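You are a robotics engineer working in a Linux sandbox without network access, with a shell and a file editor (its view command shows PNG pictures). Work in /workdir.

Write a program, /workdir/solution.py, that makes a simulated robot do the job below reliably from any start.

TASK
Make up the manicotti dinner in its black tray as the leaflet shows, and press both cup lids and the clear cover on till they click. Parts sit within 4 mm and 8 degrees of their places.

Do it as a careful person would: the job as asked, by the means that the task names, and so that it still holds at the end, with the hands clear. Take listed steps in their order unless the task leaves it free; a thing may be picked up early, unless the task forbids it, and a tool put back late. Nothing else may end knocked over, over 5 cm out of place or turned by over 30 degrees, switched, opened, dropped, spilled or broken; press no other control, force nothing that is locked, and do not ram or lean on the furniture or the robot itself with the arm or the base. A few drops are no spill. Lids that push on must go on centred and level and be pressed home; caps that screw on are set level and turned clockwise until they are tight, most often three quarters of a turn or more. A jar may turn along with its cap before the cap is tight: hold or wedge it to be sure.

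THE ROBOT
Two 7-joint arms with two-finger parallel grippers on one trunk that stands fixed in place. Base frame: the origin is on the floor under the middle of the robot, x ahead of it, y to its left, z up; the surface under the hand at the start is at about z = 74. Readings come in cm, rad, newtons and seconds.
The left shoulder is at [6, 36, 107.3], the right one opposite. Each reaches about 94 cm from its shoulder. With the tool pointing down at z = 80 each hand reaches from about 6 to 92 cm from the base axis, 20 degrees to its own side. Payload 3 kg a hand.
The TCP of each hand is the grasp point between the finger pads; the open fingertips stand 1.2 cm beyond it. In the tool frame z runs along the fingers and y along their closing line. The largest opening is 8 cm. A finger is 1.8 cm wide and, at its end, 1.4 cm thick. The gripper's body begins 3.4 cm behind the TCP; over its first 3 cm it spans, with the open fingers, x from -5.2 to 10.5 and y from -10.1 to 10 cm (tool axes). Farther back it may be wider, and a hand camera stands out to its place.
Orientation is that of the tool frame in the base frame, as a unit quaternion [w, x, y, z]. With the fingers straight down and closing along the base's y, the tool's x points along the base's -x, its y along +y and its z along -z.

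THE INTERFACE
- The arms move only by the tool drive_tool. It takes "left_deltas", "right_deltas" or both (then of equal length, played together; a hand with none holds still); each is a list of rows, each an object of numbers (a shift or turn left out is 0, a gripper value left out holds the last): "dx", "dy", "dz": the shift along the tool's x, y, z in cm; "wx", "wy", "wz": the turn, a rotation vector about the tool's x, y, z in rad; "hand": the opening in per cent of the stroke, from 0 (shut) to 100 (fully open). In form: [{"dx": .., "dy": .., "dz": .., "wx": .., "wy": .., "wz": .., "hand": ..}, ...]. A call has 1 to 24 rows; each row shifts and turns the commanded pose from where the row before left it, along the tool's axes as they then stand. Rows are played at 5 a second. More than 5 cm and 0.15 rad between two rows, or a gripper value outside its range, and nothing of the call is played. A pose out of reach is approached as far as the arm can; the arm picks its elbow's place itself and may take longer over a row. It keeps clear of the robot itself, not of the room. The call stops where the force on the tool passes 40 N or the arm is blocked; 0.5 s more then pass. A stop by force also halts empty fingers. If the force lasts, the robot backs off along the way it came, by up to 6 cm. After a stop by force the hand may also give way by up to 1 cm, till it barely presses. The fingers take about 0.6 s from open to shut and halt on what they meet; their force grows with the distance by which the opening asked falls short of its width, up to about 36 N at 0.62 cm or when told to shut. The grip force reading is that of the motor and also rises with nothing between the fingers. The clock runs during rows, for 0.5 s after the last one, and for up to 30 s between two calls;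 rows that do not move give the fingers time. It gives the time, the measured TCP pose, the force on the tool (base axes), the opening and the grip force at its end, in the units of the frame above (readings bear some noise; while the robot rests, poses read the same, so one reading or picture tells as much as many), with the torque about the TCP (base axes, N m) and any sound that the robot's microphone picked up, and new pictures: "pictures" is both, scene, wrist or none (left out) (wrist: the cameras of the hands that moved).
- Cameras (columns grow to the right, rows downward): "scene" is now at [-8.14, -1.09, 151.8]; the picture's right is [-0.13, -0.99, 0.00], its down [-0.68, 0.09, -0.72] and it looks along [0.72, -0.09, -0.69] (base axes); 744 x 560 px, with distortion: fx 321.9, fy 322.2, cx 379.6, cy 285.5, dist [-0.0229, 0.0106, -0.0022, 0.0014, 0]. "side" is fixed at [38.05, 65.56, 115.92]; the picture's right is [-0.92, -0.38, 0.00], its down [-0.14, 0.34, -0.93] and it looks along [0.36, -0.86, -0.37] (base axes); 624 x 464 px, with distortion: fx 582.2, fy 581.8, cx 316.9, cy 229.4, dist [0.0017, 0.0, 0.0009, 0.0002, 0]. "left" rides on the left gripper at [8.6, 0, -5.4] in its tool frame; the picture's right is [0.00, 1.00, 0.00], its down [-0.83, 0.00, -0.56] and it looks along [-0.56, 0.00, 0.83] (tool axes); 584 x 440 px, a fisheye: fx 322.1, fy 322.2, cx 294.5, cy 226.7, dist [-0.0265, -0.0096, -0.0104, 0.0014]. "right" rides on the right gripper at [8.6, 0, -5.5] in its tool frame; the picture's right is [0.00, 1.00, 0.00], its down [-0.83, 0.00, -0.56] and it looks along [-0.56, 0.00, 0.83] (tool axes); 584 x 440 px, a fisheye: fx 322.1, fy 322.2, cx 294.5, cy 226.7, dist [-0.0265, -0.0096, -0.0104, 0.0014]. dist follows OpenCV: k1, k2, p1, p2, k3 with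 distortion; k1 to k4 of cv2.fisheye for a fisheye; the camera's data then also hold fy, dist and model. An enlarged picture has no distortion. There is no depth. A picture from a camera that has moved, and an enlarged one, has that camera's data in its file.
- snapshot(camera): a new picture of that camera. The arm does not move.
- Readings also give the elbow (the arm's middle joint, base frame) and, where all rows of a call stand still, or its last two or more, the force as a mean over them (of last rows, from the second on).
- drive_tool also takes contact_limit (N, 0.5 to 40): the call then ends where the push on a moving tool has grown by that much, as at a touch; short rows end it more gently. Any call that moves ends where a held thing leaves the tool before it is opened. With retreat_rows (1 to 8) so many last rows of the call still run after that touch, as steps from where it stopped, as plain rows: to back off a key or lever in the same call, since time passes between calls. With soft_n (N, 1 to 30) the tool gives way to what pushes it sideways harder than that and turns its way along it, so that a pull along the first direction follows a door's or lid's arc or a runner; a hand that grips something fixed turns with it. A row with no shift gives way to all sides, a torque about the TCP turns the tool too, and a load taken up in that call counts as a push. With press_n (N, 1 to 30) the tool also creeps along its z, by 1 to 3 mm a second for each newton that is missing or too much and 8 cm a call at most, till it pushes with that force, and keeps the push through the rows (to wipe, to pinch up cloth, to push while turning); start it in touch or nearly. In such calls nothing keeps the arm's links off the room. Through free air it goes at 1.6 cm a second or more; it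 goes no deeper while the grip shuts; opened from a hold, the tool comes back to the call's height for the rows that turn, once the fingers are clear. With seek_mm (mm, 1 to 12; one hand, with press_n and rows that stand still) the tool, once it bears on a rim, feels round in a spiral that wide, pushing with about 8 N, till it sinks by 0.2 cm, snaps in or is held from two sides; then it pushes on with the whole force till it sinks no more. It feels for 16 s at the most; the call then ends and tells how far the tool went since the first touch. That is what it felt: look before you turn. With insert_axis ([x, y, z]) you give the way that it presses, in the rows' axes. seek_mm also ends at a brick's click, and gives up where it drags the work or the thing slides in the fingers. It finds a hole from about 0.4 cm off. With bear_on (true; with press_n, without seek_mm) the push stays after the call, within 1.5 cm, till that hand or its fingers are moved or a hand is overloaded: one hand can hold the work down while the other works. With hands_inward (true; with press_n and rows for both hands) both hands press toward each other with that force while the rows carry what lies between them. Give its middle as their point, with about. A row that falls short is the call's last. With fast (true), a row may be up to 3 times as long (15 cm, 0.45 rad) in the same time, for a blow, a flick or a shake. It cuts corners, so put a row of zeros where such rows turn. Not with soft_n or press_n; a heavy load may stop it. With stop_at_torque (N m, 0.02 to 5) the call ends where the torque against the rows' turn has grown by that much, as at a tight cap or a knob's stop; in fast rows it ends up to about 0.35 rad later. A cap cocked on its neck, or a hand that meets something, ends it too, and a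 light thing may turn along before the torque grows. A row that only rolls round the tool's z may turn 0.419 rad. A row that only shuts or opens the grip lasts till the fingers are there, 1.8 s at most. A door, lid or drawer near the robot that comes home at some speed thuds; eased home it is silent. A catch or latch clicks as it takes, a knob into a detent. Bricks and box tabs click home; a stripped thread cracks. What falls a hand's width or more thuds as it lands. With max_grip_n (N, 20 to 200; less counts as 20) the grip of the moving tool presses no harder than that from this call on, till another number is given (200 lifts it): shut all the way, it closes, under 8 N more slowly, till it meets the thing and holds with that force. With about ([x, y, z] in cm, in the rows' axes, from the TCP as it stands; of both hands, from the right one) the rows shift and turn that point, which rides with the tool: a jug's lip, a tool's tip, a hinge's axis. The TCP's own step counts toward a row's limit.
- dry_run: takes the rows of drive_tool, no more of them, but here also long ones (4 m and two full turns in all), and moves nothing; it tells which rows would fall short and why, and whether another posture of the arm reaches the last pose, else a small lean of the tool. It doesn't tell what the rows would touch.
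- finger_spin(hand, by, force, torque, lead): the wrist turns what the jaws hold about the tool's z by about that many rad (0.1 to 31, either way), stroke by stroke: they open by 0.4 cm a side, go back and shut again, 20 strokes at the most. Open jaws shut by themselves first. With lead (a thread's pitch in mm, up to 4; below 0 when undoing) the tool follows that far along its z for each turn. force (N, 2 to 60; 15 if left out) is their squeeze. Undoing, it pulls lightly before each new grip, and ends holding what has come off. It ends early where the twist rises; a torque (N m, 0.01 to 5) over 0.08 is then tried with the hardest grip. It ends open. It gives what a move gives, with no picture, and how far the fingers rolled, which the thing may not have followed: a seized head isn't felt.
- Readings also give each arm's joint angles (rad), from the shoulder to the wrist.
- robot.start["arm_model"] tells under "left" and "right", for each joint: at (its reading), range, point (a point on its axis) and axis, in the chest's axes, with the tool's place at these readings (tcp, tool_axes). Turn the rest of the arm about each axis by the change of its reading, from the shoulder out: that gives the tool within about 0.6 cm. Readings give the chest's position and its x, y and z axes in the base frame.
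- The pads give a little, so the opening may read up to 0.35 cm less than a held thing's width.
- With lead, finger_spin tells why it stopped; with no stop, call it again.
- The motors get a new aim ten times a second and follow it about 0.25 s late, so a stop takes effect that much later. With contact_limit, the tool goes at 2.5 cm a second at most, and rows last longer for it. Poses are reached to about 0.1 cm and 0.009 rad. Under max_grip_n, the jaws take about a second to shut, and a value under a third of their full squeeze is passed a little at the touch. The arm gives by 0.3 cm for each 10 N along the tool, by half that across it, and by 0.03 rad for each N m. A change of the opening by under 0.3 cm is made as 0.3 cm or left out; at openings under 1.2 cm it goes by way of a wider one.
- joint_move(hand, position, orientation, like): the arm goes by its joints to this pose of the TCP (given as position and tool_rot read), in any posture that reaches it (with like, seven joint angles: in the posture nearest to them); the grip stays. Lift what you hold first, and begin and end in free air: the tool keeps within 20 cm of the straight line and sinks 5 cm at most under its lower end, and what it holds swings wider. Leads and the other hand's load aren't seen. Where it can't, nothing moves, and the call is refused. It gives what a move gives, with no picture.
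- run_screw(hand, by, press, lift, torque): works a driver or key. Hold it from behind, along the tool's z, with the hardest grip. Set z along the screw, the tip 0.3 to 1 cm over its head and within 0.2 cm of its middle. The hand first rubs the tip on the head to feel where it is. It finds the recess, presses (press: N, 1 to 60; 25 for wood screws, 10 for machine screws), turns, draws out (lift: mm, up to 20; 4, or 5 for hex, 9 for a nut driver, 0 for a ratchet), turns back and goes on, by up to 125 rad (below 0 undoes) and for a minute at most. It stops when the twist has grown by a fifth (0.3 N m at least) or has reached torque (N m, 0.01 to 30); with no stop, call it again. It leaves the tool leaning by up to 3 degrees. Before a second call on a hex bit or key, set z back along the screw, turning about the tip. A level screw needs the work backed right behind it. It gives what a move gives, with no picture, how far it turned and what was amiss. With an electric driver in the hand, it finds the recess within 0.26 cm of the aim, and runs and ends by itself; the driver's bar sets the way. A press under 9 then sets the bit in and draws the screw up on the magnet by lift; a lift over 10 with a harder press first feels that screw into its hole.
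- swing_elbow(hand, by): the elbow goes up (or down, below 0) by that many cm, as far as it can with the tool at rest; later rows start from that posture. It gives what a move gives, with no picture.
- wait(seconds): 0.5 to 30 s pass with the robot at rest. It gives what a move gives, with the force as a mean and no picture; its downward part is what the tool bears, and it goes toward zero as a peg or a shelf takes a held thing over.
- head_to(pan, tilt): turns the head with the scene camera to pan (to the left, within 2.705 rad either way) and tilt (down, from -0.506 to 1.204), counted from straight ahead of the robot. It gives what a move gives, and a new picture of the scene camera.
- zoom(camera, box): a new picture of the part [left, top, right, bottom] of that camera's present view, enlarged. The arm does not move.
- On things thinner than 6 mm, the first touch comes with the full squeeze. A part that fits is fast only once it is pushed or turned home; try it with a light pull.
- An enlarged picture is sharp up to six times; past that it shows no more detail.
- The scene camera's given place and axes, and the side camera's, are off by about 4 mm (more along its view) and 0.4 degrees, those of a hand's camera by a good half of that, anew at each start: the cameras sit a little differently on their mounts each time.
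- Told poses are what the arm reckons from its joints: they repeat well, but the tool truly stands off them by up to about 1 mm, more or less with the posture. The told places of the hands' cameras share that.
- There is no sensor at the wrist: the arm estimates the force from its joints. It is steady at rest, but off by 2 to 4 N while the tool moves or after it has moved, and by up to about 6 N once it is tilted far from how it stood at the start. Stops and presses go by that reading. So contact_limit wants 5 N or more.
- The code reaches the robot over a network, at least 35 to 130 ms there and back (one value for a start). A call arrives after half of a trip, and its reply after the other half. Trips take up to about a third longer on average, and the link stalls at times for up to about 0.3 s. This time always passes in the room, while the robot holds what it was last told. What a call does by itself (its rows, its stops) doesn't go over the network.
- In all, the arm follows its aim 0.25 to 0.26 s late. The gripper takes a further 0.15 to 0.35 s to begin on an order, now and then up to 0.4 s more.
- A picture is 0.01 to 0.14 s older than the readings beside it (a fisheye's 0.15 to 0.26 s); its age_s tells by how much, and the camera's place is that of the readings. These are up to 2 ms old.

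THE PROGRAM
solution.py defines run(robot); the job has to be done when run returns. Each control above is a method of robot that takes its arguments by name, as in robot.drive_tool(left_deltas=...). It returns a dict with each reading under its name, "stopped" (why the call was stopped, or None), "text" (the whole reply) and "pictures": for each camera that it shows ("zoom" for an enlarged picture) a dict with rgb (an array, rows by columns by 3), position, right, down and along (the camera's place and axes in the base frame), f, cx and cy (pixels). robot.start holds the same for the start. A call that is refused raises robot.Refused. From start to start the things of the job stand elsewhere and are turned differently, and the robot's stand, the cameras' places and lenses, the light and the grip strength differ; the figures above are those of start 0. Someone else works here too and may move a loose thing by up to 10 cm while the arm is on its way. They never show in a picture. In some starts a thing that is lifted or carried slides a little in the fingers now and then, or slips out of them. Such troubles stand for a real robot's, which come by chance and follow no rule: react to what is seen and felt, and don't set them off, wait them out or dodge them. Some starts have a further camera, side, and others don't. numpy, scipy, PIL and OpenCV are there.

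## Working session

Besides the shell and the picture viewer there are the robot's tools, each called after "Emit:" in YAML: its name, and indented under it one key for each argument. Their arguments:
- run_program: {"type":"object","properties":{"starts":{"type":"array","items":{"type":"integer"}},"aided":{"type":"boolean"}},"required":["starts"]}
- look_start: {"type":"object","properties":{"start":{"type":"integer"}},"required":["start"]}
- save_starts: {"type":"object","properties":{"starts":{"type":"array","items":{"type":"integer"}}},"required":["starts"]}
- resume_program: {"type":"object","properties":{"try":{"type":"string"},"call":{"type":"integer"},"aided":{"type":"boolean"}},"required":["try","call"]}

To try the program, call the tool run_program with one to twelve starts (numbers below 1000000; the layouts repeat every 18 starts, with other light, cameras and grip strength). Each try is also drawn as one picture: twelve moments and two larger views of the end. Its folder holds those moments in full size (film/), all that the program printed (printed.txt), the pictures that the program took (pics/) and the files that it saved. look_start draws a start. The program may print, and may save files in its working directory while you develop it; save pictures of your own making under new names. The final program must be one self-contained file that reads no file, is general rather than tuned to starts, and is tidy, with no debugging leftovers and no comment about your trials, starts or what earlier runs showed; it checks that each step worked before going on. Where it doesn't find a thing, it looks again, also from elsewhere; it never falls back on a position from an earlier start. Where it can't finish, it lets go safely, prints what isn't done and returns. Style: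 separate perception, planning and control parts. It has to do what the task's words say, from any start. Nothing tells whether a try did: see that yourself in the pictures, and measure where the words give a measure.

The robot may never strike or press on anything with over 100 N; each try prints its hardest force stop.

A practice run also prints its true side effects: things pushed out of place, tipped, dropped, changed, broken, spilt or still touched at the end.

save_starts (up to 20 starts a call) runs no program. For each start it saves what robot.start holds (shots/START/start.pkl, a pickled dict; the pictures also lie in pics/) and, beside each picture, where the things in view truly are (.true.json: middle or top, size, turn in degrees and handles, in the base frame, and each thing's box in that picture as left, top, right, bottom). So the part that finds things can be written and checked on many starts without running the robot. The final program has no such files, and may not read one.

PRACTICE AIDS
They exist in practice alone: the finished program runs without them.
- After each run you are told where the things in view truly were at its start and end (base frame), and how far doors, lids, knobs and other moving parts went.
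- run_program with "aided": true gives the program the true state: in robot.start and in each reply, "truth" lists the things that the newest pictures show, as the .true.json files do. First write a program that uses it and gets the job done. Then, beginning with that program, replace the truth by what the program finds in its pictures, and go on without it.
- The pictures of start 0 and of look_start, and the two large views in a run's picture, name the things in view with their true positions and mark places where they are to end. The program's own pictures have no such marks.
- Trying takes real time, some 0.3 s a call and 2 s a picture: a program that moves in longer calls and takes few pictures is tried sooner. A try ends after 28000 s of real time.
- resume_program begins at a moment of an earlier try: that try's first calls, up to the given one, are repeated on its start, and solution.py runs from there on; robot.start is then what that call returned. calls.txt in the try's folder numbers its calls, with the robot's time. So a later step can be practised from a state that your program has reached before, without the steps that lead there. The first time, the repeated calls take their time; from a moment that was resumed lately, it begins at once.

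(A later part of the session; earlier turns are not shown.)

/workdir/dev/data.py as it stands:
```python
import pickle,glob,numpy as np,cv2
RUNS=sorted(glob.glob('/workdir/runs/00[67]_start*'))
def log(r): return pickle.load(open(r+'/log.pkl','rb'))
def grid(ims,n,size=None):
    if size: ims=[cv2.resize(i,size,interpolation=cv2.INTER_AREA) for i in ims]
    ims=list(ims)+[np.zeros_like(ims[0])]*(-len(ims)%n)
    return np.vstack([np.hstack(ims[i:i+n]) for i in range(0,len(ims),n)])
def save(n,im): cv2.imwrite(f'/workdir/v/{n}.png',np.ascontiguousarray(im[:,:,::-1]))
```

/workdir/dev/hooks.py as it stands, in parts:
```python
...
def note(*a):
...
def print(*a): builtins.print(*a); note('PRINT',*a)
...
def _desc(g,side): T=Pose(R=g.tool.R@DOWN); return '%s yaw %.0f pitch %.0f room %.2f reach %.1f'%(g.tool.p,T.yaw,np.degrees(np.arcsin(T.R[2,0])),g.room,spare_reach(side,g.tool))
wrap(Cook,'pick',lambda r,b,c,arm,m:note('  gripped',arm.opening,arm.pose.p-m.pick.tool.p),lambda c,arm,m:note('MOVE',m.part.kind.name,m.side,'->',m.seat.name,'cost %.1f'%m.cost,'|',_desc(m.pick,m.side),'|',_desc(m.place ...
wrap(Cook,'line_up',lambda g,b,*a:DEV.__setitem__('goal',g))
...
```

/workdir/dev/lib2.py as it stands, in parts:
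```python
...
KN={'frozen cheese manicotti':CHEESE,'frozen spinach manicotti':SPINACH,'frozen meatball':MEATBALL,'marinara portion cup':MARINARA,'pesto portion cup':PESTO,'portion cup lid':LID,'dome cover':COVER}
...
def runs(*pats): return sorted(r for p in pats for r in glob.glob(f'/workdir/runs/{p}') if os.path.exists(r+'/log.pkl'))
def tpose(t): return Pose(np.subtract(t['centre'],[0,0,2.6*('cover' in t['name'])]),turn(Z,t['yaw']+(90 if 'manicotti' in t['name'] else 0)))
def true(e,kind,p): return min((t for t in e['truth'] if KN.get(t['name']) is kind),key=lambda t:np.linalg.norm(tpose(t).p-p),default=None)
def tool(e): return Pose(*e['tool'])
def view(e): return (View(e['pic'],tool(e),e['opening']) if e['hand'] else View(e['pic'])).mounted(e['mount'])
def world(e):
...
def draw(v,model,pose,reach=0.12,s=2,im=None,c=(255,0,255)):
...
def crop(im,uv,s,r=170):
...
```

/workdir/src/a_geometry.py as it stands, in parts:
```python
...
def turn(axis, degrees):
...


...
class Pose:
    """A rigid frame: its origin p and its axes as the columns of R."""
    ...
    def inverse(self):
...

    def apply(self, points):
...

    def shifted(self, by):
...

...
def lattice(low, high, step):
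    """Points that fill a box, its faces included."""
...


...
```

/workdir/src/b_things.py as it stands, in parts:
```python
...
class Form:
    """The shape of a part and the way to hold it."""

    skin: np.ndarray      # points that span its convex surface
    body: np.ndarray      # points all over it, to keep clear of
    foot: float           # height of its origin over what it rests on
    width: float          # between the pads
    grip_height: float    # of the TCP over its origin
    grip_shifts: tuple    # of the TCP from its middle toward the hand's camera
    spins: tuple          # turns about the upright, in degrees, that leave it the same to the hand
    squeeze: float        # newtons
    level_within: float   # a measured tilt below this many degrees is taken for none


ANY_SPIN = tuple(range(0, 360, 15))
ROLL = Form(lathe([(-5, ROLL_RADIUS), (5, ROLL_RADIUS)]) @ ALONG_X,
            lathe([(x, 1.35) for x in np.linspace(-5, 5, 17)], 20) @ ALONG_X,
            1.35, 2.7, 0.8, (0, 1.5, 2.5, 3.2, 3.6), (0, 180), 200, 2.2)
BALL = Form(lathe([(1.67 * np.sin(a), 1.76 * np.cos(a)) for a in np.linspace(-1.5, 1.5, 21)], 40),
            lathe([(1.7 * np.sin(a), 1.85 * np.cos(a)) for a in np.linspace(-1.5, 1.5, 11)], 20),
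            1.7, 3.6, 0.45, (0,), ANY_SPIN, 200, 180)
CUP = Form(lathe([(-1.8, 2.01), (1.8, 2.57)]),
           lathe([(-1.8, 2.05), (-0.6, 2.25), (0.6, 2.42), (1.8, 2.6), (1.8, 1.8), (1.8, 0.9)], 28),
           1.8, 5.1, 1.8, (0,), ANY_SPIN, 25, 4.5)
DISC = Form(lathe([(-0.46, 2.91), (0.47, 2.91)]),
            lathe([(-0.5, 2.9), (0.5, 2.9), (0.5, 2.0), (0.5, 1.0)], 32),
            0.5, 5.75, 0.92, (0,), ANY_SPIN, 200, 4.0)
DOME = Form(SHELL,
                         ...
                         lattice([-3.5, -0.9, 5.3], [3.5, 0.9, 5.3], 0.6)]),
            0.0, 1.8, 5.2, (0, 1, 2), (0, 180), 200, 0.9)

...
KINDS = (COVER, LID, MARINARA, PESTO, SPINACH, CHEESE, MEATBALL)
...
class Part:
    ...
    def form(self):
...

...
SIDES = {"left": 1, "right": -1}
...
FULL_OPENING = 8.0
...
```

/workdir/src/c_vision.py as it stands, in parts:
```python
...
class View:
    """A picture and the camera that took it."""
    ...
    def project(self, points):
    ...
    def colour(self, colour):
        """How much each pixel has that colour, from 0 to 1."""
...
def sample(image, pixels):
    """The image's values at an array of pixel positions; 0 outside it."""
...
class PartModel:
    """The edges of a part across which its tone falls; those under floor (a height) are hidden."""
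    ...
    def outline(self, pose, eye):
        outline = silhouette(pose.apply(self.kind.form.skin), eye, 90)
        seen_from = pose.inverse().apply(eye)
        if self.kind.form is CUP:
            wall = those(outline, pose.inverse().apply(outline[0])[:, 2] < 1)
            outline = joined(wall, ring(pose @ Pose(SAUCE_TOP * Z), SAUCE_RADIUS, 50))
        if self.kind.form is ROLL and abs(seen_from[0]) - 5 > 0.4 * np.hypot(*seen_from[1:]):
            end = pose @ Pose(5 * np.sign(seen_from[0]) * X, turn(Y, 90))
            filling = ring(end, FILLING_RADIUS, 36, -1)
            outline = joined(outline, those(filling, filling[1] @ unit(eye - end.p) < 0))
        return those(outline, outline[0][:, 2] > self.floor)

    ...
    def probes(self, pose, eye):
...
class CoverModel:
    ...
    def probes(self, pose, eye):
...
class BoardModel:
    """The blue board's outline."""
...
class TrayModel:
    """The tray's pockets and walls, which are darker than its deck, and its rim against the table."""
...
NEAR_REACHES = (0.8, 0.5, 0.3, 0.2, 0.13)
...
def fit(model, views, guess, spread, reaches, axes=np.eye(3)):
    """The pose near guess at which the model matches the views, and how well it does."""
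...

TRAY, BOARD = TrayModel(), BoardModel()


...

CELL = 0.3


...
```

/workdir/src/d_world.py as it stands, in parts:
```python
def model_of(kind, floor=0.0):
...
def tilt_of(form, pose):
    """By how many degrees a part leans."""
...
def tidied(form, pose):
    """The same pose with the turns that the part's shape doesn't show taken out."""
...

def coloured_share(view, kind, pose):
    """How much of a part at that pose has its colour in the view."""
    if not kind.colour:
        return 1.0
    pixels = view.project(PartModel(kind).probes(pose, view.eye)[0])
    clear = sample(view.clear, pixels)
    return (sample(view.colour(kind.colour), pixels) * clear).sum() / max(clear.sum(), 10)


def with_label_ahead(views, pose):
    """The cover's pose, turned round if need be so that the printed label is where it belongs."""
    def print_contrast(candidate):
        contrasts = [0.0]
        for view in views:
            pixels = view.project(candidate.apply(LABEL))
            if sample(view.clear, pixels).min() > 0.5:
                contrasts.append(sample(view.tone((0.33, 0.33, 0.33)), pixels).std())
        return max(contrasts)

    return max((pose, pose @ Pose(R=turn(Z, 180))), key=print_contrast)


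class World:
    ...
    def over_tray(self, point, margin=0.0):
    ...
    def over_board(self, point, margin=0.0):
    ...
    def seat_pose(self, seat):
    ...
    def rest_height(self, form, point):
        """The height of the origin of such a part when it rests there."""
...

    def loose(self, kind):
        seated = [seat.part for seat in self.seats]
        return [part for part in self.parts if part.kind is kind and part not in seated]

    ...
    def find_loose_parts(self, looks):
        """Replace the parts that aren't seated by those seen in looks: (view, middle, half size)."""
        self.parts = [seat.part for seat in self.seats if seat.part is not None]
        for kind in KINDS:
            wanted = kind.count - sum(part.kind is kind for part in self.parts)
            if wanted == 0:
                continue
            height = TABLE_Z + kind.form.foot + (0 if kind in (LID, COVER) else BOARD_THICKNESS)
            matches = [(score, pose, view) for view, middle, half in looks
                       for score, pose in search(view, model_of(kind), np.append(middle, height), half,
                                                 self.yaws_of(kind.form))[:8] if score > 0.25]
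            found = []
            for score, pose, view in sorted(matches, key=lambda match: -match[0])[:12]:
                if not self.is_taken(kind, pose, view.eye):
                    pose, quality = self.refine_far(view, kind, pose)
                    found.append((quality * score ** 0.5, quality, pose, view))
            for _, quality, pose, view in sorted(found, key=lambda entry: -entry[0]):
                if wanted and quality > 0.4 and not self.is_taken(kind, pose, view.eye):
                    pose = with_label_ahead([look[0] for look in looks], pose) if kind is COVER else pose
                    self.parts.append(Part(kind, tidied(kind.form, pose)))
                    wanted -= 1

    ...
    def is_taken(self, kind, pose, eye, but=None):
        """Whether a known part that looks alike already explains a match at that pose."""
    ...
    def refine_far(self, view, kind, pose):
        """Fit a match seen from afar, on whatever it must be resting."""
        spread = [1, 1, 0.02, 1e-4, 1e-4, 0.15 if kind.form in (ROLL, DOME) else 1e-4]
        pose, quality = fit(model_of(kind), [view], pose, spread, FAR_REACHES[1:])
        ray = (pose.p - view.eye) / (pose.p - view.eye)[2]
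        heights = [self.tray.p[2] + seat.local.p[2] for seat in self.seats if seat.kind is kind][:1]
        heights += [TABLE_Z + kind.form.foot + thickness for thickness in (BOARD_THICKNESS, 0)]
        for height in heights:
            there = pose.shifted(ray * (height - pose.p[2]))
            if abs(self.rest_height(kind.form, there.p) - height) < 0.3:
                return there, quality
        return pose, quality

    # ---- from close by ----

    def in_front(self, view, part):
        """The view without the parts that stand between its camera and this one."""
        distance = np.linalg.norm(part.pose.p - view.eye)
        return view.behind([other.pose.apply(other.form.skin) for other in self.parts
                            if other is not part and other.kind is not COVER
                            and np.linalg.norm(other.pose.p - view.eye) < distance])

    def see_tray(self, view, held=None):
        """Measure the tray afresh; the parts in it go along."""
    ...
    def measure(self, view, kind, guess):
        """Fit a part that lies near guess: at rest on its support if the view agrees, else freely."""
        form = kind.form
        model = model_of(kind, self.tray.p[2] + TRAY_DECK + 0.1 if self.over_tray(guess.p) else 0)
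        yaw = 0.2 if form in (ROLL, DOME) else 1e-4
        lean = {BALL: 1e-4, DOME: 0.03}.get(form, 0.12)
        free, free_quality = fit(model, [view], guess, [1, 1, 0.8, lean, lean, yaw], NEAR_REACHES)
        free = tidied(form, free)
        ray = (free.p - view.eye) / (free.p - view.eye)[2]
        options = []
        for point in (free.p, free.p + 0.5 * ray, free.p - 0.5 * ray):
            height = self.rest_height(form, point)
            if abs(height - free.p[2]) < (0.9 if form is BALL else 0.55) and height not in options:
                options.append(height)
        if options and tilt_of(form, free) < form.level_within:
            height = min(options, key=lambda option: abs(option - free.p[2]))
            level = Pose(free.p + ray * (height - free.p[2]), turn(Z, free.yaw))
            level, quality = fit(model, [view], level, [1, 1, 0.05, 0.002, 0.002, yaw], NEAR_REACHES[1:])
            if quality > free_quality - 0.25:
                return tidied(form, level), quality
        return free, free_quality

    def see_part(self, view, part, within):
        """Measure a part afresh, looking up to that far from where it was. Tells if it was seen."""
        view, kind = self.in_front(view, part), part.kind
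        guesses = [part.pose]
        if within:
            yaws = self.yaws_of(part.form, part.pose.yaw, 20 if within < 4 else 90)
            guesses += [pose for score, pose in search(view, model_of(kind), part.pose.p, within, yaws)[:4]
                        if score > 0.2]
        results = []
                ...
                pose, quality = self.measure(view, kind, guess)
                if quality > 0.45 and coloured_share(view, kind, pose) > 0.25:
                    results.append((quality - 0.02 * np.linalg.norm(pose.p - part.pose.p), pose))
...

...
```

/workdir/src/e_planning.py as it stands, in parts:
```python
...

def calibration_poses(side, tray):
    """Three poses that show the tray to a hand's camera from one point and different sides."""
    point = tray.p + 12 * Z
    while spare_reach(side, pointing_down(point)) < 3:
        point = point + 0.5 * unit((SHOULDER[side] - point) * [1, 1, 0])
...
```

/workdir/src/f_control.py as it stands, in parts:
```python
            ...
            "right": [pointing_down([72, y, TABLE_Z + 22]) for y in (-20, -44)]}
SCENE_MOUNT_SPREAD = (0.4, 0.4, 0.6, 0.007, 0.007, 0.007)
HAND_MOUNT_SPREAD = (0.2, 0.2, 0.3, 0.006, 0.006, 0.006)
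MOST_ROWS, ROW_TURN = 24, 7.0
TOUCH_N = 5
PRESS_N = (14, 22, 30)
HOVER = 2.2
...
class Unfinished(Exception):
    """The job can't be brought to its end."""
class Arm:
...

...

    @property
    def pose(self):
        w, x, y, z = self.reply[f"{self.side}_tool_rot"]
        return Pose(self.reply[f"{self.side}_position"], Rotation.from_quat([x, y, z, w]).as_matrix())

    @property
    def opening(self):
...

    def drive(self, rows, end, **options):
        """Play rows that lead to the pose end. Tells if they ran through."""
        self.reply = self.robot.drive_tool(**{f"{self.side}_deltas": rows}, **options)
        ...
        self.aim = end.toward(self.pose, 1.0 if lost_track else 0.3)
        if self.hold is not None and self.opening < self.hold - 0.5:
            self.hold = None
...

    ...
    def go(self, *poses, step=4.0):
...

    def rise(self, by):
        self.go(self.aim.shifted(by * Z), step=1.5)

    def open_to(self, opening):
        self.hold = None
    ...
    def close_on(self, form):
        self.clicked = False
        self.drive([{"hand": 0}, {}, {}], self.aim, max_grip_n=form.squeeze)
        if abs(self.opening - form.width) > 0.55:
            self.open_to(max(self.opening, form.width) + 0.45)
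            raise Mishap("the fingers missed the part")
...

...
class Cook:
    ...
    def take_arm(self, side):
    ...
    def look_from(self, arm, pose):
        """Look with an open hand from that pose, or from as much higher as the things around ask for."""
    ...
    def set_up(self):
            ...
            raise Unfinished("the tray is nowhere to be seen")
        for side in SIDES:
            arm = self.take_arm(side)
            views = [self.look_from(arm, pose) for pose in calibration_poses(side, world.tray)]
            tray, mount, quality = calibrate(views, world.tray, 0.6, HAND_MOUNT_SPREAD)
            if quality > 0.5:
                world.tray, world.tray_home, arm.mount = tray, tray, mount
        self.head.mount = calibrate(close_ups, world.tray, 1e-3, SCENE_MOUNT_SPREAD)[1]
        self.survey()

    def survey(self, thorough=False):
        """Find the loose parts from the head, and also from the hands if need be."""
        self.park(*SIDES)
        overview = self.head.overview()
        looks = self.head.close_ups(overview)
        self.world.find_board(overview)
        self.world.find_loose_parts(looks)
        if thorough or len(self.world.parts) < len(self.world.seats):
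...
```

View /workdir/v/a1.png

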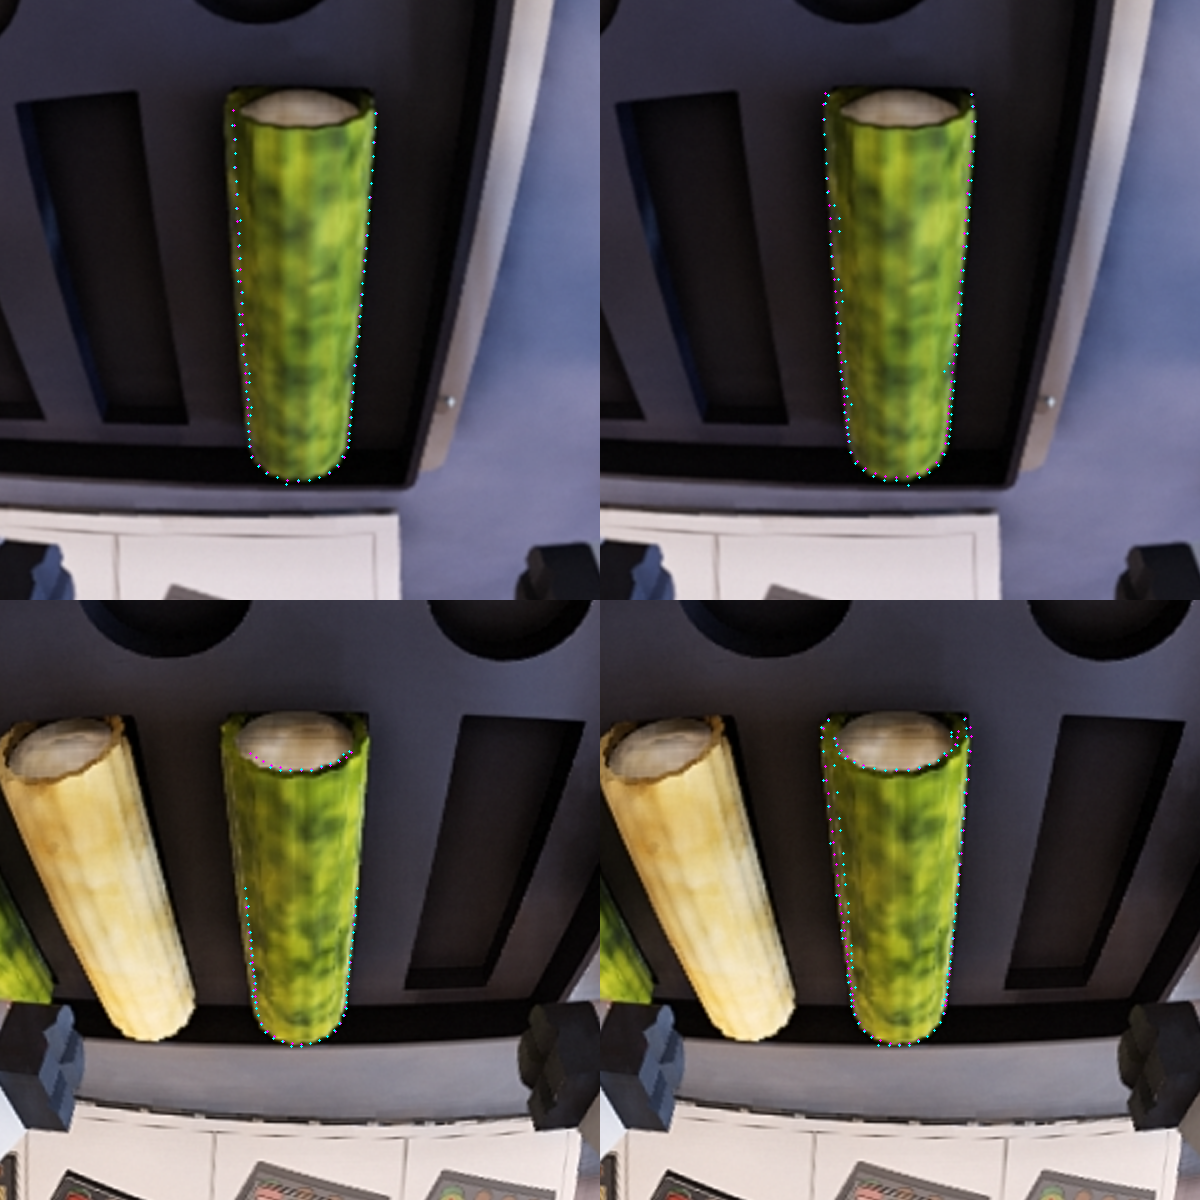

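```bash
cd /workdir && cat > /tmp/reg.py <<'E'
exec(open('/workdir/dev/lib2.py').read())
import collections
pats=sys.argv[1].split(','); only=sys.argv[2] if len(sys.argv)>2 else ''
S=collections.defaultdict(list); t0=time.time()
for r in runs(*pats):
    if r.endswith('009_start19'): continue
    L=log(r)
    for i,e in enumerate(L):
        cs=[c for c in e['calls'] if c[0]=='see_part' and c[2]]
        if not cs or not e['truth']: continue
        c=cs[0]; W=world(e); part=W.parts[c[1]]
        if only not in part.kind.name: continue
        if part.kind is PESTO and r[-11:] in('009_start16','009_start18','009_start24','009_start25') and W.over_tray(part.pose.p): continue
        v=view(e)
        if e['tag']=='check' and part.kind is not COVER: W.see_tray(v)
        part.pose=Pose(*c[3])
        ok=W.see_part(v,part,c[2]); t=true(e,part.kind,part.pose.p)
        if t is None: continue
        d=part.pose.p-tpose(t).p; where='tray' if W.over_tray(tpose(t).p) else 'out'
        tl=tilt_of(part.form,part.pose)
        if ok and np.linalg.norm(d)<2: S[part.kind.name,where].append(d)
        if not ok or np.linalg.norm(d)>0.3 or tl>1: print(r[-11:],i,e['tag'],part.kind.name,ok,part.pose.p,'err',d,'tilt %.1f/%s'%(tl,t['tilt']))
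for k,d in sorted(S.items()): d=np.array(d); print(k,len(d),'mean',d.mean(0),'sd',d.std(0),'max',np.abs(d).max(0))
print('%.0fs'%(time.time()-t0))
E
OPENBLAS_NUM_THREADS=1 timeout 550 python /tmp/reg.py '008*,009*'
```

```text
008_start14 63 close_in marinara cup True [ 81.6  -23.46  76.35] err [ 0.   -0.06  0.15] tilt 1.2/0
008_start14 68 close_in marinara cup True [ 81.64 -23.5   76.36] err [ 0.04 -0.1   0.16] tilt 1.1/0
008_start15 26 close_in cheese manicotti True [79.99 -3.77 76.08] err [-0.01  0.03  0.28] tilt 1.0/1
009_start16 26 close_in cheese manicotti True [79.99 -3.66 76.12] err [-0.21  0.04  0.32] tilt 1.3/3
009_start16 44 check cheese manicotti True [79.98 -3.84 75.97] err [-0.22 -0.14  0.17] tilt 0.4/2
009_start16 45 close_in cheese manicotti True [80.1  -3.67 76.04] err [-0.1   0.03  0.24] tilt 1.6/2
009_start17 14 close_in spinach manicotti True [87.04 13.97 76.3 ] err [ 0.14  0.07 -0.3 ] tilt 0.2/0
009_start17 28 close_in cheese manicotti True [ 80.08 -17.52  75.77] err [ -3.52 -41.22  -0.83] tilt 0.0/0
009_start17 29 close_in cheese manicotti False [ 80.08 -17.52  75.77] err [ -3.52 -41.22  -0.83] tilt 0.0/0
009_start17 34 close_in cheese manicotti True [ 80.08 -17.53  75.77] err [ -3.52 -41.23  -0.83] tilt 0.0/0
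009_start17 35 close_in cheese manicotti False [ 80.08 -17.53  75.77] err [ -3.52 -41.23  -0.83] tilt 0.0/0
009_start17 44 close_in cheese manicotti True [ 80.06 -17.56  75.77] err [ -3.54 -41.26  -0.83] tilt 0.0/0
009_start17 45 close_in cheese manicotti False [ 80.06 -17.56  75.77] err [ -3.54 -41.26  -0.83] tilt 0.0/0
009_start17 54 close_in cheese manicotti True [ 80.1  -17.54  75.76] err [ -3.5  -41.24  -0.84] tilt 0.0/0
009_start17 55 close_in cheese manicotti False [ 80.1  -17.54  75.76] err [ -3.5  -41.24  -0.84] tilt 0.0/0
009_start17 64 close_in cheese manicotti True [ 80.08 -17.52  75.77] err [ -3.52 -41.22  -0.83] tilt 0.0/0
009_start17 65 close_in cheese manicotti False [ 80.08 -17.52  75.77] err [ -3.52 -41.22  -0.83] tilt 0.0/0
009_start17 82 close_in spinach manicotti True [85.48 18.91 76.21] err [ 0.28  0.11 -0.39] tilt 0.4/0
009_start18 26 close_in spinach manicotti True [80.69 12.33 76.02] err [ 0.79 -0.07 -0.58] tilt 4.3/0
009_start18 34 check spinach manicotti True [80.94 -8.44 75.18] err [ 0.74  0.06 -0.62] tilt 3.0/1
009_start20 18 close_in spinach manicotti True [80.41 -3.61 75.49] err [ 0.21  0.09 -0.31] tilt 3.7/4
009_start20 23 close_in spinach manicotti True [80.44 -3.6  75.5 ] err [ 0.24  0.1  -0.3 ] tilt 3.2/4
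009_start20 28 close_in spinach manicotti True [80.26 -3.62 75.58] err [ 0.06  0.08 -0.22] tilt 4.4/4
009_start20 33 close_in spinach manicotti True [80.46 -3.6  75.48] err [ 0.26  0.1  -0.32] tilt 3.0/4
009_start20 38 close_in spinach manicotti True [80.46 -3.62 75.48] err [ 0.26  0.08 -0.32] tilt 3.2/4
009_start20 43 close_in spinach manicotti True [80.63 -3.61 75.41] err [ 0.43  0.09 -0.39] tilt 2.4/4
('cheese manicotti', 'out') 60 mean [ 0.08 -0.01 -0.05] sd [0.05 0.07 0.01] max [0.18 0.17 0.07]
('cheese manicotti', 'tray') 49 mean [ 0.02 -0.01 -0.01] sd [0.09 0.06 0.09] max [0.22 0.2  0.32]
('clear cover', 'out') 20 mean [ 0.02 -0.01  0.01] sd [0.04 0.03 0.01] max [0.11 0.06 0.03]
('clear cover', 'tray') 9 mean [ 0.    0.1  -0.04] sd [0.05 0.07 0.01] max [0.11 0.23 0.04]
('cup lid', 'out') 36 mean [ 0.01  0.   -0.03] sd [0.06 0.04 0.01] max [0.17 0.1  0.05]
('cup lid', 'tray') 18 mean [-0.04  0.01  0.06] sd [0.05 0.04 0.02] max [0.11 0.08 0.08]
('marinara cup', 'out') 18 mean [0.01 0.01 0.02] sd [0.05 0.04 0.01] max [0.11 0.07 0.04]
('marinara cup', 'tray') 17 mean [-0.02 -0.03  0.08] sd [0.06 0.07 0.08] max [0.13 0.13 0.23]
('meatball', 'out') 69 mean [ 0.04 -0.02 -0.  ] sd [0.06 0.08 0.01] max [0.15 0.24 0.03]
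('meatball', 'tray') 48 mean [ 0.04  0.01 -0.01] sd [0.07 0.07 0.05] max [0.21 0.18 0.13]
('pesto cup', 'out') 22 mean [-0.03  0.   -0.01] sd [0.06 0.04 0.01] max [0.13 0.07 0.03]
('pesto cup', 'tray') 7 mean [0.03 0.03 0.03] sd [0.06 0.03 0.03] max [0.14 0.09 0.07]
('spinach manicotti', 'out') 59 mean [ 0.13 -0.03 -0.09] sd [0.11 0.08 0.08] max [0.79 0.23 0.58]
('spinach manicotti', 'tray') 74 mean [ 0.06  0.01 -0.07] sd [0.12 0.07 0.1 ] max [0.74 0.17 0.62]
72s
```

```bash
cd /workdir && cat > /tmp/a2.py <<'E'
exec(open('/workdir/dev/lib2.py').read())
ims=[]
for r,i in (('009_start16',26),('009_start16',44),('009_start17',82),('009_start18',26)):
    L=log('/workdir/runs/'+r); e=L[i]; v=view(e); W=world(e)
    c=e['calls'][0]; part=W.parts[c[1]]; got=Pose(*c[5]); t=tpose(true(e,part.kind,got.p))
    m=model_of(part.kind,W.tray.p[2]+TRAY_DECK+0.1 if W.over_tray(t.p) else 0)
    T=Pose(t.p-[0,0,.05],t.R)
    lv,q=fit(m,[v],T,[1,1,.05,.002,.002,.2],NEAR_REACHES[1:]); fr,q2=fit(m,[v],T,[1,1,.8,.12,.12,.2],NEAR_REACHES)
    print(r,i,lv.p-T.p,q,fr.p-T.p,q2, T.inverse().apply(v.eye))
    a=draw(v,m,got,0.13,2); b=draw(v,m,lv,0.13,2)
    ims+= [crop(a,v.project(got.p),2,260)[:,110:-110],crop(b,v.project(got.p),2,260)[:,110:-110]]
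save('a1',grid(ims,4))
E
OPENBLAS_NUM_THREADS=1 timeout 300 python /tmp/a2.py
```

```text
009_start16 26 [0.03 0.   0.02] 0.6105263157894737 [-0.19  0.04  0.36] 0.8888888888888888 [-10.36   0.32  13.02]
009_start16 44 [ 0.01 -0.17  0.01] 0.7032967032967034 [-0.23 -0.14  0.23] 0.8817204301075269 [-12.22  -0.34   9.12]
009_start17 82 [ 0.04  0.01 -0.02] 0.6851851851851852 [ 0.28  0.11 -0.34] 0.9722222222222222 [-12.84   0.1   11.53]
009_start18 26 [ 0.08 -0.01 -0.01] 0.7111111111111111 [ 0.14 -0.02 -0.27] 0.9333333333333333 [-8.26 -0.02 13.04]
```

View /workdir/v/a1.png

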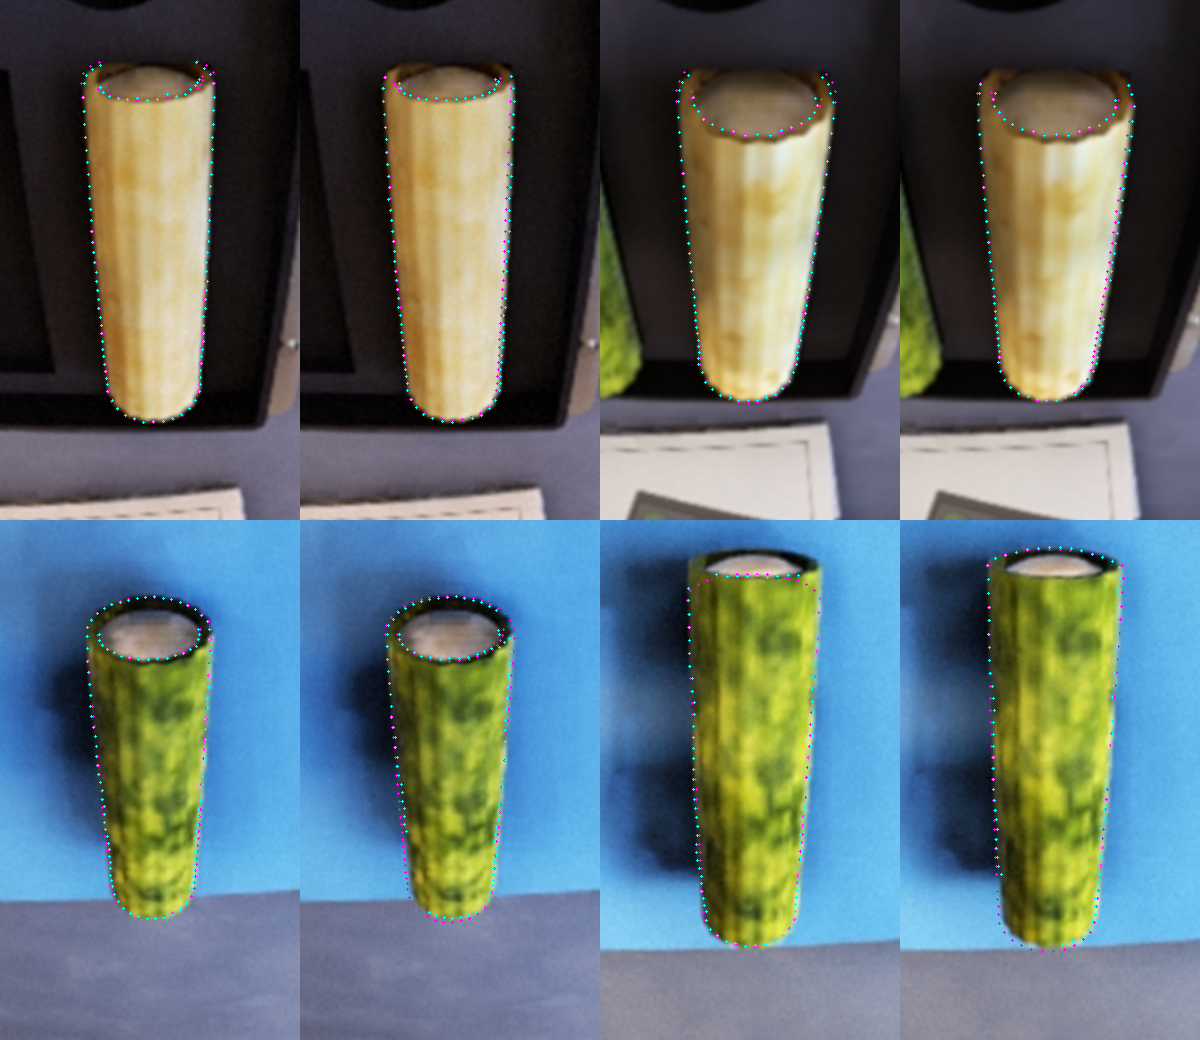

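```bash
cd /workdir && python - <<'E'
import re
def sub(f,a,b,n=1):
    s=open(f).read(); assert s.count(a)==n,(f,a,s.count(a)); open(f,'w').write(s.replace(a,b))
D='src/d_world.py'
sub(D,'''    def loose(self, kind):
''','''    def resting_points(self, form, eye, point):
        """Where on the line of sight through the point such a part would be at rest, the likeliest first."""
        ray = (point - eye) / (point - eye)[2]
        heights = [self.seat_pose(seat).p[2] for seat in self.seats if seat.kind.form is form][:1]
        heights += [TABLE_Z + form.foot + thickness for thickness in (BOARD_THICKNESS, 0)]
        points = [point + ray * (height - point[2]) for height in heights]
        return [there + ray * (self.rest_height(form, there) - there[2]) for there in points
                if abs(self.rest_height(form, there) - there[2]) < 0.3]

    def is_sunk(self, form, pose):
        """Whether a part at that pose would reach into what lies under it."""
        points = pose.apply(form.skin)
        floor = TABLE_Z + BOARD_THICKNESS * self.over_board(points, -0.5) + TRAY_FLOOR * self.over_tray(points)
        return (points[:, 2] < floor - 0.25).any()

    def loose(self, kind):
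''')
s=open(D).read()
a=s.index("        ray = (pose.p - view.eye) / (pose.p - view.eye)[2]\n        heights = [self.tray.p[2]"); b=s.index("    # ---- from close by")
s=s[:a]+'''        points = self.resting_points(kind.form, view.eye, pose.p)
        return (Pose(points[0], pose.R) if points else pose), quality

'''+s[b:]
a=s.index("        ray = (free.p - view.eye)"); b=s.index("    def see_part(")
s=s[:a]+'''        point = min(self.resting_points(form, view.eye, free.p), key=lambda p: abs(p[2] - free.p[2]), default=None)
        if point is not None:
            low = free.p[2] - point[2] < (0.9 if form is BALL else 0.55)
            if low and (tilt_of(form, free) < form.level_within or self.is_sunk(form, free)):
                level, quality = fit(model, [view], Pose(point, turn(Z, free.yaw)),
                                     [1, 1, 0.05, 0.002, 0.002, yaw], NEAR_REACHES[1:])
                if quality > 0.45:
                    return tidied(form, level), (quality + free_quality) / 2
        return free, free_quality

'''+s[b:]
open(D,'w').write(s)
sub('src/c_vision.py',"- 5 > 0.4 * np.hypot","- 5 > 0.22 * np.hypot")
E
OPENBLAS_NUM_THREADS=1 timeout 550 python /tmp/reg.py '008*,009*' | grep -v "009_start17.*cheese"
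```

```text
009_start16 26 close_in cheese manicotti True [79.46 -3.65 76.23] err [-0.74  0.05  0.43] tilt 2.3/3
009_start16 45 close_in cheese manicotti True [79.36 -3.64 76.45] err [-0.84  0.06  0.65] tilt 0.0/2
009_start22 26 close_in cheese manicotti True [79.59 -3.77 75.79] err [-0.51  0.03 -0.01] tilt 0.0/0
('cheese manicotti', 'out') 60 mean [ 0.09 -0.01 -0.05] sd [0.05 0.07 0.01] max [0.18 0.17 0.07]
('cheese manicotti', 'tray') 49 mean [-0.   -0.01 -0.01] sd [0.19 0.07 0.12] max [0.84 0.2  0.65]
('clear cover', 'out') 20 mean [ 0.02 -0.01  0.01] sd [0.04 0.03 0.01] max [0.11 0.06 0.03]
('clear cover', 'tray') 9 mean [ 0.    0.1  -0.04] sd [0.05 0.07 0.01] max [0.11 0.23 0.04]
('cup lid', 'out') 36 mean [ 0.01  0.   -0.03] sd [0.06 0.04 0.01] max [0.17 0.1  0.05]
('cup lid', 'tray') 18 mean [-0.04  0.01  0.06] sd [0.05 0.04 0.02] max [0.11 0.08 0.08]
('marinara cup', 'out') 18 mean [0.01 0.01 0.02] sd [0.05 0.04 0.01] max [0.11 0.07 0.04]
('marinara cup', 'tray') 17 mean [ 0.01 -0.02  0.  ] sd [0.07 0.06 0.09] max [0.14 0.13 0.19]
('meatball', 'out') 69 mean [ 0.04 -0.02 -0.  ] sd [0.06 0.08 0.01] max [0.15 0.24 0.03]
('meatball', 'tray') 48 mean [ 0.04  0.01 -0.01] sd [0.07 0.07 0.05] max [0.21 0.18 0.13]
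('pesto cup', 'out') 22 mean [-0.03  0.   -0.01] sd [0.06 0.04 0.01] max [0.13 0.07 0.03]
('pesto cup', 'tray') 7 mean [0.03 0.03 0.03] sd [0.06 0.03 0.03] max [0.14 0.09 0.07]
('spinach manicotti', 'out') 59 mean [ 0.1  -0.03 -0.07] sd [0.06 0.07 0.01] max [0.25 0.23 0.1 ]
('spinach manicotti', 'tray') 74 mean [ 0.04  0.01 -0.04] sd [0.07 0.06 0.03] max [0.23 0.17 0.1 ]
72s
```

```bash
cd /workdir && cat > /tmp/col.py <<'E'
exec(open('/workdir/dev/lib2.py').read())
import collections
S=collections.defaultdict(list)
for r in runs('008*','009*'):
    if r.endswith('009_start19'): continue
    L=log(r); R=collections.defaultdict(list)
    for i,e in enumerate(L):
        if not e['truth'] or e['tray'] is None or i<8: continue
        cs=[c for c in e['calls'] if c[0]=='see_part' and c[4]]
        v=None
        W=world(e)
        if e['hand']: todo=[(W.parts[c[1]].kind,Pose(*c[5])) for c in cs]
        elif 'region' in e and i+1<len(L): todo=[(KN[t['name']],tpose(t)) for t in e['truth'] if t['name'] in KN and abs(t['centre'][1]-e['region'][0][1])<16]
        else: continue
        for kind,p in todo:
            if kind.form not in(ROLL,CUP): continue
            t=true(e,kind,p.p)
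            if t is None or np.linalg.norm(tpose(t).p-p.p)>1: continue
            v=v or view(e)
            rival=[k for k in KINDS if k.form is kind.form and k is not kind][0]
            a,b=coloured_share(v,kind,p),coloured_share(v,rival,p)
            S[kind.name,bool(e['hand'])].append((a,b,a-b))
            if a-b<0.2: print(r[-11:],i,kind.name,e['hand'],'%.2f %.2f'%(a,b))
for k,d in sorted(S.items()): d=np.array(d); print(k,len(d),'own min/mean',d[:,0].min().round(2),d[:,0].mean().round(2),'rival max/mean',d[:,1].max().round(2),d[:,1].mean().round(2),'diff min',d[:,2].min().round(2))
E
OPENBLAS_NUM_THREADS=1 timeout 550 python /tmp/col.py | tail -30
```

```text
009_start17 131 marinara cup None 0.00 0.00
009_start17 131 pesto cup None 0.00 0.00
('cheese manicotti', False) 94 own min/mean 0.39 0.68 rival max/mean 0.26 0.11 diff min 0.36
('cheese manicotti', True) 159 own min/mean 0.29 0.67 rival max/mean 0.13 0.05 diff min 0.26
('marinara cup', False) 47 own min/mean 0.0 0.94 rival max/mean 0.0 0.0 diff min 0.0
('marinara cup', True) 75 own min/mean 0.93 0.99 rival max/mean 0.0 0.0 diff min 0.93
('pesto cup', False) 47 own min/mean 0.0 0.96 rival max/mean 0.0 0.0 diff min 0.0
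('pesto cup', True) 69 own min/mean 0.83 1.0 rival max/mean 0.0 0.0 diff min 0.83
('spinach manicotti', False) 94 own min/mean 0.81 0.91 rival max/mean 0.64 0.47 diff min 0.25
('spinach manicotti', True) 194 own min/mean 0.8 0.91 rival max/mean 0.46 0.2 diff min 0.41
```

```bash
cd /workdir && sed -i 's/- 5 > 0.22 \* np.hypot/- 5 > 0.4 * np.hypot/' src/c_vision.py && OPENBLAS_NUM_THREADS=1 timeout 550 python /tmp/reg.py '008*,009*' manicotti | grep -v "009_start17.*cheese"
```

```text
('cheese manicotti', 'out') 60 mean [ 0.08 -0.01 -0.05] sd [0.05 0.07 0.01] max [0.18 0.17 0.07]
('cheese manicotti', 'tray') 49 mean [ 0.05 -0.01 -0.04] sd [0.07 0.06 0.03] max [0.21 0.2  0.11]
('spinach manicotti', 'out') 59 mean [ 0.11 -0.03 -0.07] sd [0.06 0.07 0.01] max [0.25 0.23 0.1 ]
('spinach manicotti', 'tray') 74 mean [ 0.04  0.01 -0.04] sd [0.07 0.06 0.03] max [0.23 0.17 0.1 ]
41s
```

```bash
cd /workdir && python - <<'E'
def sub(f,a,b,n=1):
    s=open(f).read(); assert s.count(a)==n,(f,a,s.count(a)); open(f,'w').write(s.replace(a,b))
D='src/d_world.py'; C='src/c_vision.py'; F='src/f_control.py'; B='src/b_things.py'
s=open(D).read()
a=s.index("def coloured_share("); b=s.index("def with_label_ahead")
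s=s[:a]+'''def has_colour(view, kind, pose):
    """Whether a part at that pose shows its kind's colour, and more of it than of other kinds of its form."""
    if not kind.colour:
        return True
    pixels = view.project(PartModel(kind).probes(pose, view.eye)[0])
    clear = sample(view.clear, pixels)
    shares = {other: (sample(view.colour(other.colour), pixels) * clear).sum() / max(clear.sum(), 10)
              for other in KINDS if other.form is kind.form}
    return shares[kind] > 0.2 and shares[kind] == max(shares.values())


'''+s[b:]
open(D,'w').write(s)
sub(D,"coloured_share(view, kind, pose) > 0.25","has_colour(view, kind, pose)")
sub(D,"if wanted and quality > 0.4 and not self.is_taken(kind, pose, view.eye):","if wanted and quality > 0.4 and has_colour(view, kind, pose) and not self.is_taken(kind, pose, view.eye):")
sub(C,'''CELL = 0.3
''','''def calibrate_hand(views, tray):
    """Calibrate a hand's camera on a tray that may stand some centimetres off the guess."""
    results = []
    for shift in sorted(lattice([-4.5, -4.5, 0], [4.5, 4.5, 0], 1.5), key=np.linalg.norm):
        results.append(calibrate(views, tray.shifted(shift), 0.6, HAND_MOUNT_SPREAD))
        if results[-1][2] > 0.75:
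            break
    best = max(results, key=lambda result: result[2])
    return calibrate(views, best[0], 0.6, HAND_MOUNT_SPREAD)


CELL = 0.3
''')
m='''SCENE_MOUNT_SPREAD = (0.4, 0.4, 0.6, 0.007, 0.007, 0.007)
HAND_MOUNT_SPREAD = (0.2, 0.2, 0.3, 0.006, 0.006, 0.006)
'''
sub(F,m,'')
sub(C,"TRAY, BOARD = TrayModel(), BoardModel()\n","TRAY, BOARD = TrayModel(), BoardModel()\n"+m)
sub(F,"calibrate(views, world.tray, 0.6, HAND_MOUNT_SPREAD)","calibrate_hand(views, world.tray)")
E
cat > /tmp/cal3.py <<'E'
exec(open('/workdir/dev/lib2.py').read())
rng=np.random.default_rng(0)
_c=calibrate; Q=[]
def calibrate(*a): r=_c(*a); Q.append(r[2]); return r
for r in runs('009*'):
    L=log(r); H=[e for e in L if e['tag']=='set_up' and e['hand']]
    t0=Pose(*H[0]['tray']); 
    for k in (0,3):
        views=[View(e['pic'],tool(e),e['opening']) for e in H[k:k+3]]
        g=t0 if k==0 else Pose([77.6,-14,74]+np.append(rng.uniform(-4.5,4.5,2),0),turn(Z,rng.normal()*1.5))
        Q.clear(); t=time.time(); tr,m,q=calibrate_hand(views,g)
        print(r[-7:],H[k]['hand'],g.p-[77.6,-14,74],'%.1f'%g.yaw,'->',tr.p,'%.2f q%.2f'%(tr.yaw,q),len(Q),'worst false %.2f'%max(Q[:-2],default=0),'last %.2f'%Q[-2],'%.1fs'%(time.time()-t))
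E
OPENBLAS_NUM_THREADS=1 timeout 550 python /tmp/cal3.py
```

```text
start16 left [-0.44 -0.05  0.  ] -0.2 -> [ 77.52 -14.13  74.  ] -0.34 q0.96 2 worst false 0.00 last 0.96 0.3s
start16 right [ 1.23 -2.07  0.  ] 1.0 -> [ 77.55 -13.92  74.  ] -0.05 q0.95 5 worst false 0.36 last 0.95 1.0s
start17 left [-0.01  0.69  0.  ] 0.1 -> [ 77.57 -13.95  74.  ] 0.14 q0.97 2 worst false 0.00 last 0.97 0.4s
start17 right [-4.35  2.82  0.  ] 0.5 -> [ 77.54 -13.95  74.  ] -0.16 q0.96 25 worst false 0.47 last 0.96 4.7s
start18 left [0.14 0.79 0.  ] -0.3 -> [ 77.57 -14.05  74.  ] -0.14 q0.97 2 worst false 0.00 last 0.97 0.4s
start18 right [0.96 2.07 0.  ] -1.1 -> [ 77.57 -14.06  74.  ] -0.18 q0.94 4 worst false 0.34 last 0.94 0.7s
start19 left [-1.    1.33  0.  ] 0.3 -> [ 77.61 -13.92  74.  ] -0.16 q0.99 4 worst false 0.21 last 0.99 0.7s
start19 right [3.92 2.84 0.  ] 0.1 -> [ 77.62 -13.95  74.  ] -0.17 q0.95 23 worst false 0.52 last 0.95 3.9s
start20 left [-0.22 -0.85  0.  ] -0.1 -> [ 77.62 -13.99  74.  ] 0.23 q0.97 2 worst false 0.00 last 0.97 0.4s
start20 right [ 3.22 -4.2   0.  ] -1.9 -> [ 77.65 -13.99  74.  ] -0.18 q0.95 24 worst false 0.53 last 0.95 4.3s
start21 left [0.39 0.1  0.  ] 0.0 -> [ 77.66 -13.94  74.  ] 0.02 q0.97 2 worst false 0.00 last 0.97 0.3s
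start21 right [-2.92  3.27  0.  ] -0.5 -> [ 77.62 -13.98  74.  ] 0.11 q0.95 25 worst false 0.55 last 0.95 4.8s
start22 left [-0.49  0.17  0.  ] 0.2 -> [ 77.7  -13.92  74.  ] -0.17 q0.97 2 worst false 0.00 last 0.97 0.3s
start22 right [-1.8 -0.7  0. ] -0.2 -> [ 77.6  -13.95  74.  ] -0.30 q0.95 6 worst false 0.47 last 0.95 1.1s
start23 left [ 0.7  -0.17  0.  ] 0.1 -> [ 77.63 -13.9   74.  ] 0.21 q0.97 2 worst false 0.00 last 0.97 0.3s
start23 right [-3.38  1.54  0.  ] 0.5 -> [ 77.58 -13.9   74.  ] -0.26 q0.95 21 worst false 0.48 last 0.95 3.9s
start24 left [ 0.19 -0.83  0.  ] -0.2 -> [ 77.51 -14.15  74.  ] -0.33 q0.96 2 worst false 0.00 last 0.96 0.4s
start24 right [ 1.04 -1.05  0.  ] -1.1 -> [ 77.59 -13.95  74.  ] -0.18 q0.95 5 worst false 0.48 last 0.95 0.9s
start25 left [-0.75  0.47  0.  ] 0.4 -> [ 77.59 -14.06  74.  ] -0.12 q0.96 2 worst false 0.00 last 0.96 0.4s
start25 right [4.33 1.67 0.  ] 0.3 -> [ 77.58 -14.    74.  ] -0.31 q0.96 15 worst false 0.44 last 0.96 2.6s
```

```bash
cd /workdir && python - <<'E'
def sub(f,a,b,n=1):
    s=open(f).read(); assert s.count(a)==n,(f,a,s.count(a)); open(f,'w').write(s.replace(a,b))
D='src/d_world.py'; C='src/c_vision.py'; F='src/f_control.py'; B='src/b_things.py'; P='src/e_planning.py'
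sub(B,'''    squeeze: float        # newtons
    level_within: float   # a measured tilt below this many degrees is taken for none
''','''    level_within: float   # a measured tilt below this many degrees is taken for none
    shut_to: float = 0.0  # the opening asked in a grip; a thin wall must not be squeezed farther
    squeeze: float = 200  # the most that the grip may press, in newtons
''')
sub(B,"(0, 180), 200, 2.2)","(0, 180), 2.2)")
sub(B,"ANY_SPIN, 200, 180)","ANY_SPIN, 180)")
sub(B,"ANY_SPIN, 25, 4.5)","ANY_SPIN, 4.5, shut_to=4.8, squeeze=20)")
sub(B,"ANY_SPIN, 200, 4.0)","ANY_SPIN, 4.0)")
sub(B,"(0, 180), 200, 0.9)","(0, 180), 0.9)")
sub(F,'''    def drive(self, rows, end, **options):
''','''    @property
    def is_gripping(self):
        return self.reply[f"{self.side}_grasp_force"] > LEAST_GRIP_N

    def drive(self, rows, end, **options):
''')
sub(F,"if self.hold is not None and self.opening < self.hold - 0.5:","if self.hold is not None and (self.opening < self.hold - 0.5 or not self.is_gripping):")
sub(F,'''        self.drive([{"hand": 0}, {}, {}], self.aim, max_grip_n=form.squeeze)
        if abs(self.opening - form.width) > 0.55:
''','''        self.drive([{"hand": 100 * form.shut_to / FULL_OPENING}, {}, {}], self.aim, max_grip_n=form.squeeze)
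        if abs(self.opening - form.width) > 0.55 or not self.is_gripping:
''')
sub(F,'''    def rise(self, by):
        self.go(self.aim.shifted(by * Z), step=1.5)

''','')
sub(F,"TOUCH_N = 5\n","TOUCH_N, LEAST_GRIP_N = 5, 2\n")
sub(F,'''        for side in SIDES:
            arm = self.take_arm(side)
            views = [self.look_from(arm, pose) for pose in calibration_poses(side, world.tray)]
            tray, mount, quality = calibrate_hand(views, world.tray)
            if quality > 0.5:
                world.tray, world.tray_home, arm.mount = tray, tray, mount
        self.head.mount = calibrate(close_ups, world.tray, 1e-3, SCENE_MOUNT_SPREAD)[1]
        self.survey()
''','''        for side in SIDES:
            self.set_camera_right(self.take_arm(side))
        self.head.mount = calibrate(close_ups, world.tray, 1e-3, SCENE_MOUNT_SPREAD)[1]
        self.survey()

    def set_camera_right(self, arm):
        """Find the error of the mount of the arm's camera, and with it the tray's exact pose."""
        world = self.world
        for height in (12, 15, 18):
            views = [self.look_from(arm, pose) for pose in calibration_poses(arm.side, world.tray.p + height * Z)]
            tray, mount, quality = calibrate_hand(views, world.tray)
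            if quality > 0.7:
                world.tray, world.tray_home, arm.mount = tray, tray, mount
                return
        raise Unfinished(f"the {arm.side} hand's camera can't make out the tray")
''')
sub(P,'''def calibration_poses(side, tray):
    """Three poses that show the tray to a hand's camera from one point and different sides."""
    point = tray.p + 12 * Z
''','''def calibration_poses(side, point):
    """Three poses, at the point or as near it as the arm reaches, whose cameras look from different sides."""
''')
sub('dev/hooks.py',"note('  gripped',arm.opening,","note('  gripped',arm.opening,arm.reply[arm.side+'_grasp_force'],")
E
grep -n "calibrate" src/*.py | head; dev/build.sh dev/hooks.py
```

```text
src/c_vision.py:343:def calibrate(views, tray, tray_spread, mount_spread):
src/c_vision.py:354:def calibrate_hand(views, tray):
src/c_vision.py:358:        results.append(calibrate(views, tray.shifted(shift), 0.6, HAND_MOUNT_SPREAD))
src/c_vision.py:362:    return calibrate(views, best[0], 0.6, HAND_MOUNT_SPREAD)
src/f_control.py:205:        self.head.mount = calibrate(close_ups, world.tray, 1e-3, SCENE_MOUNT_SPREAD)[1]
src/f_control.py:213:            tray, mount, quality = calibrate_hand(views, world.tray)
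1591 solution.py
```

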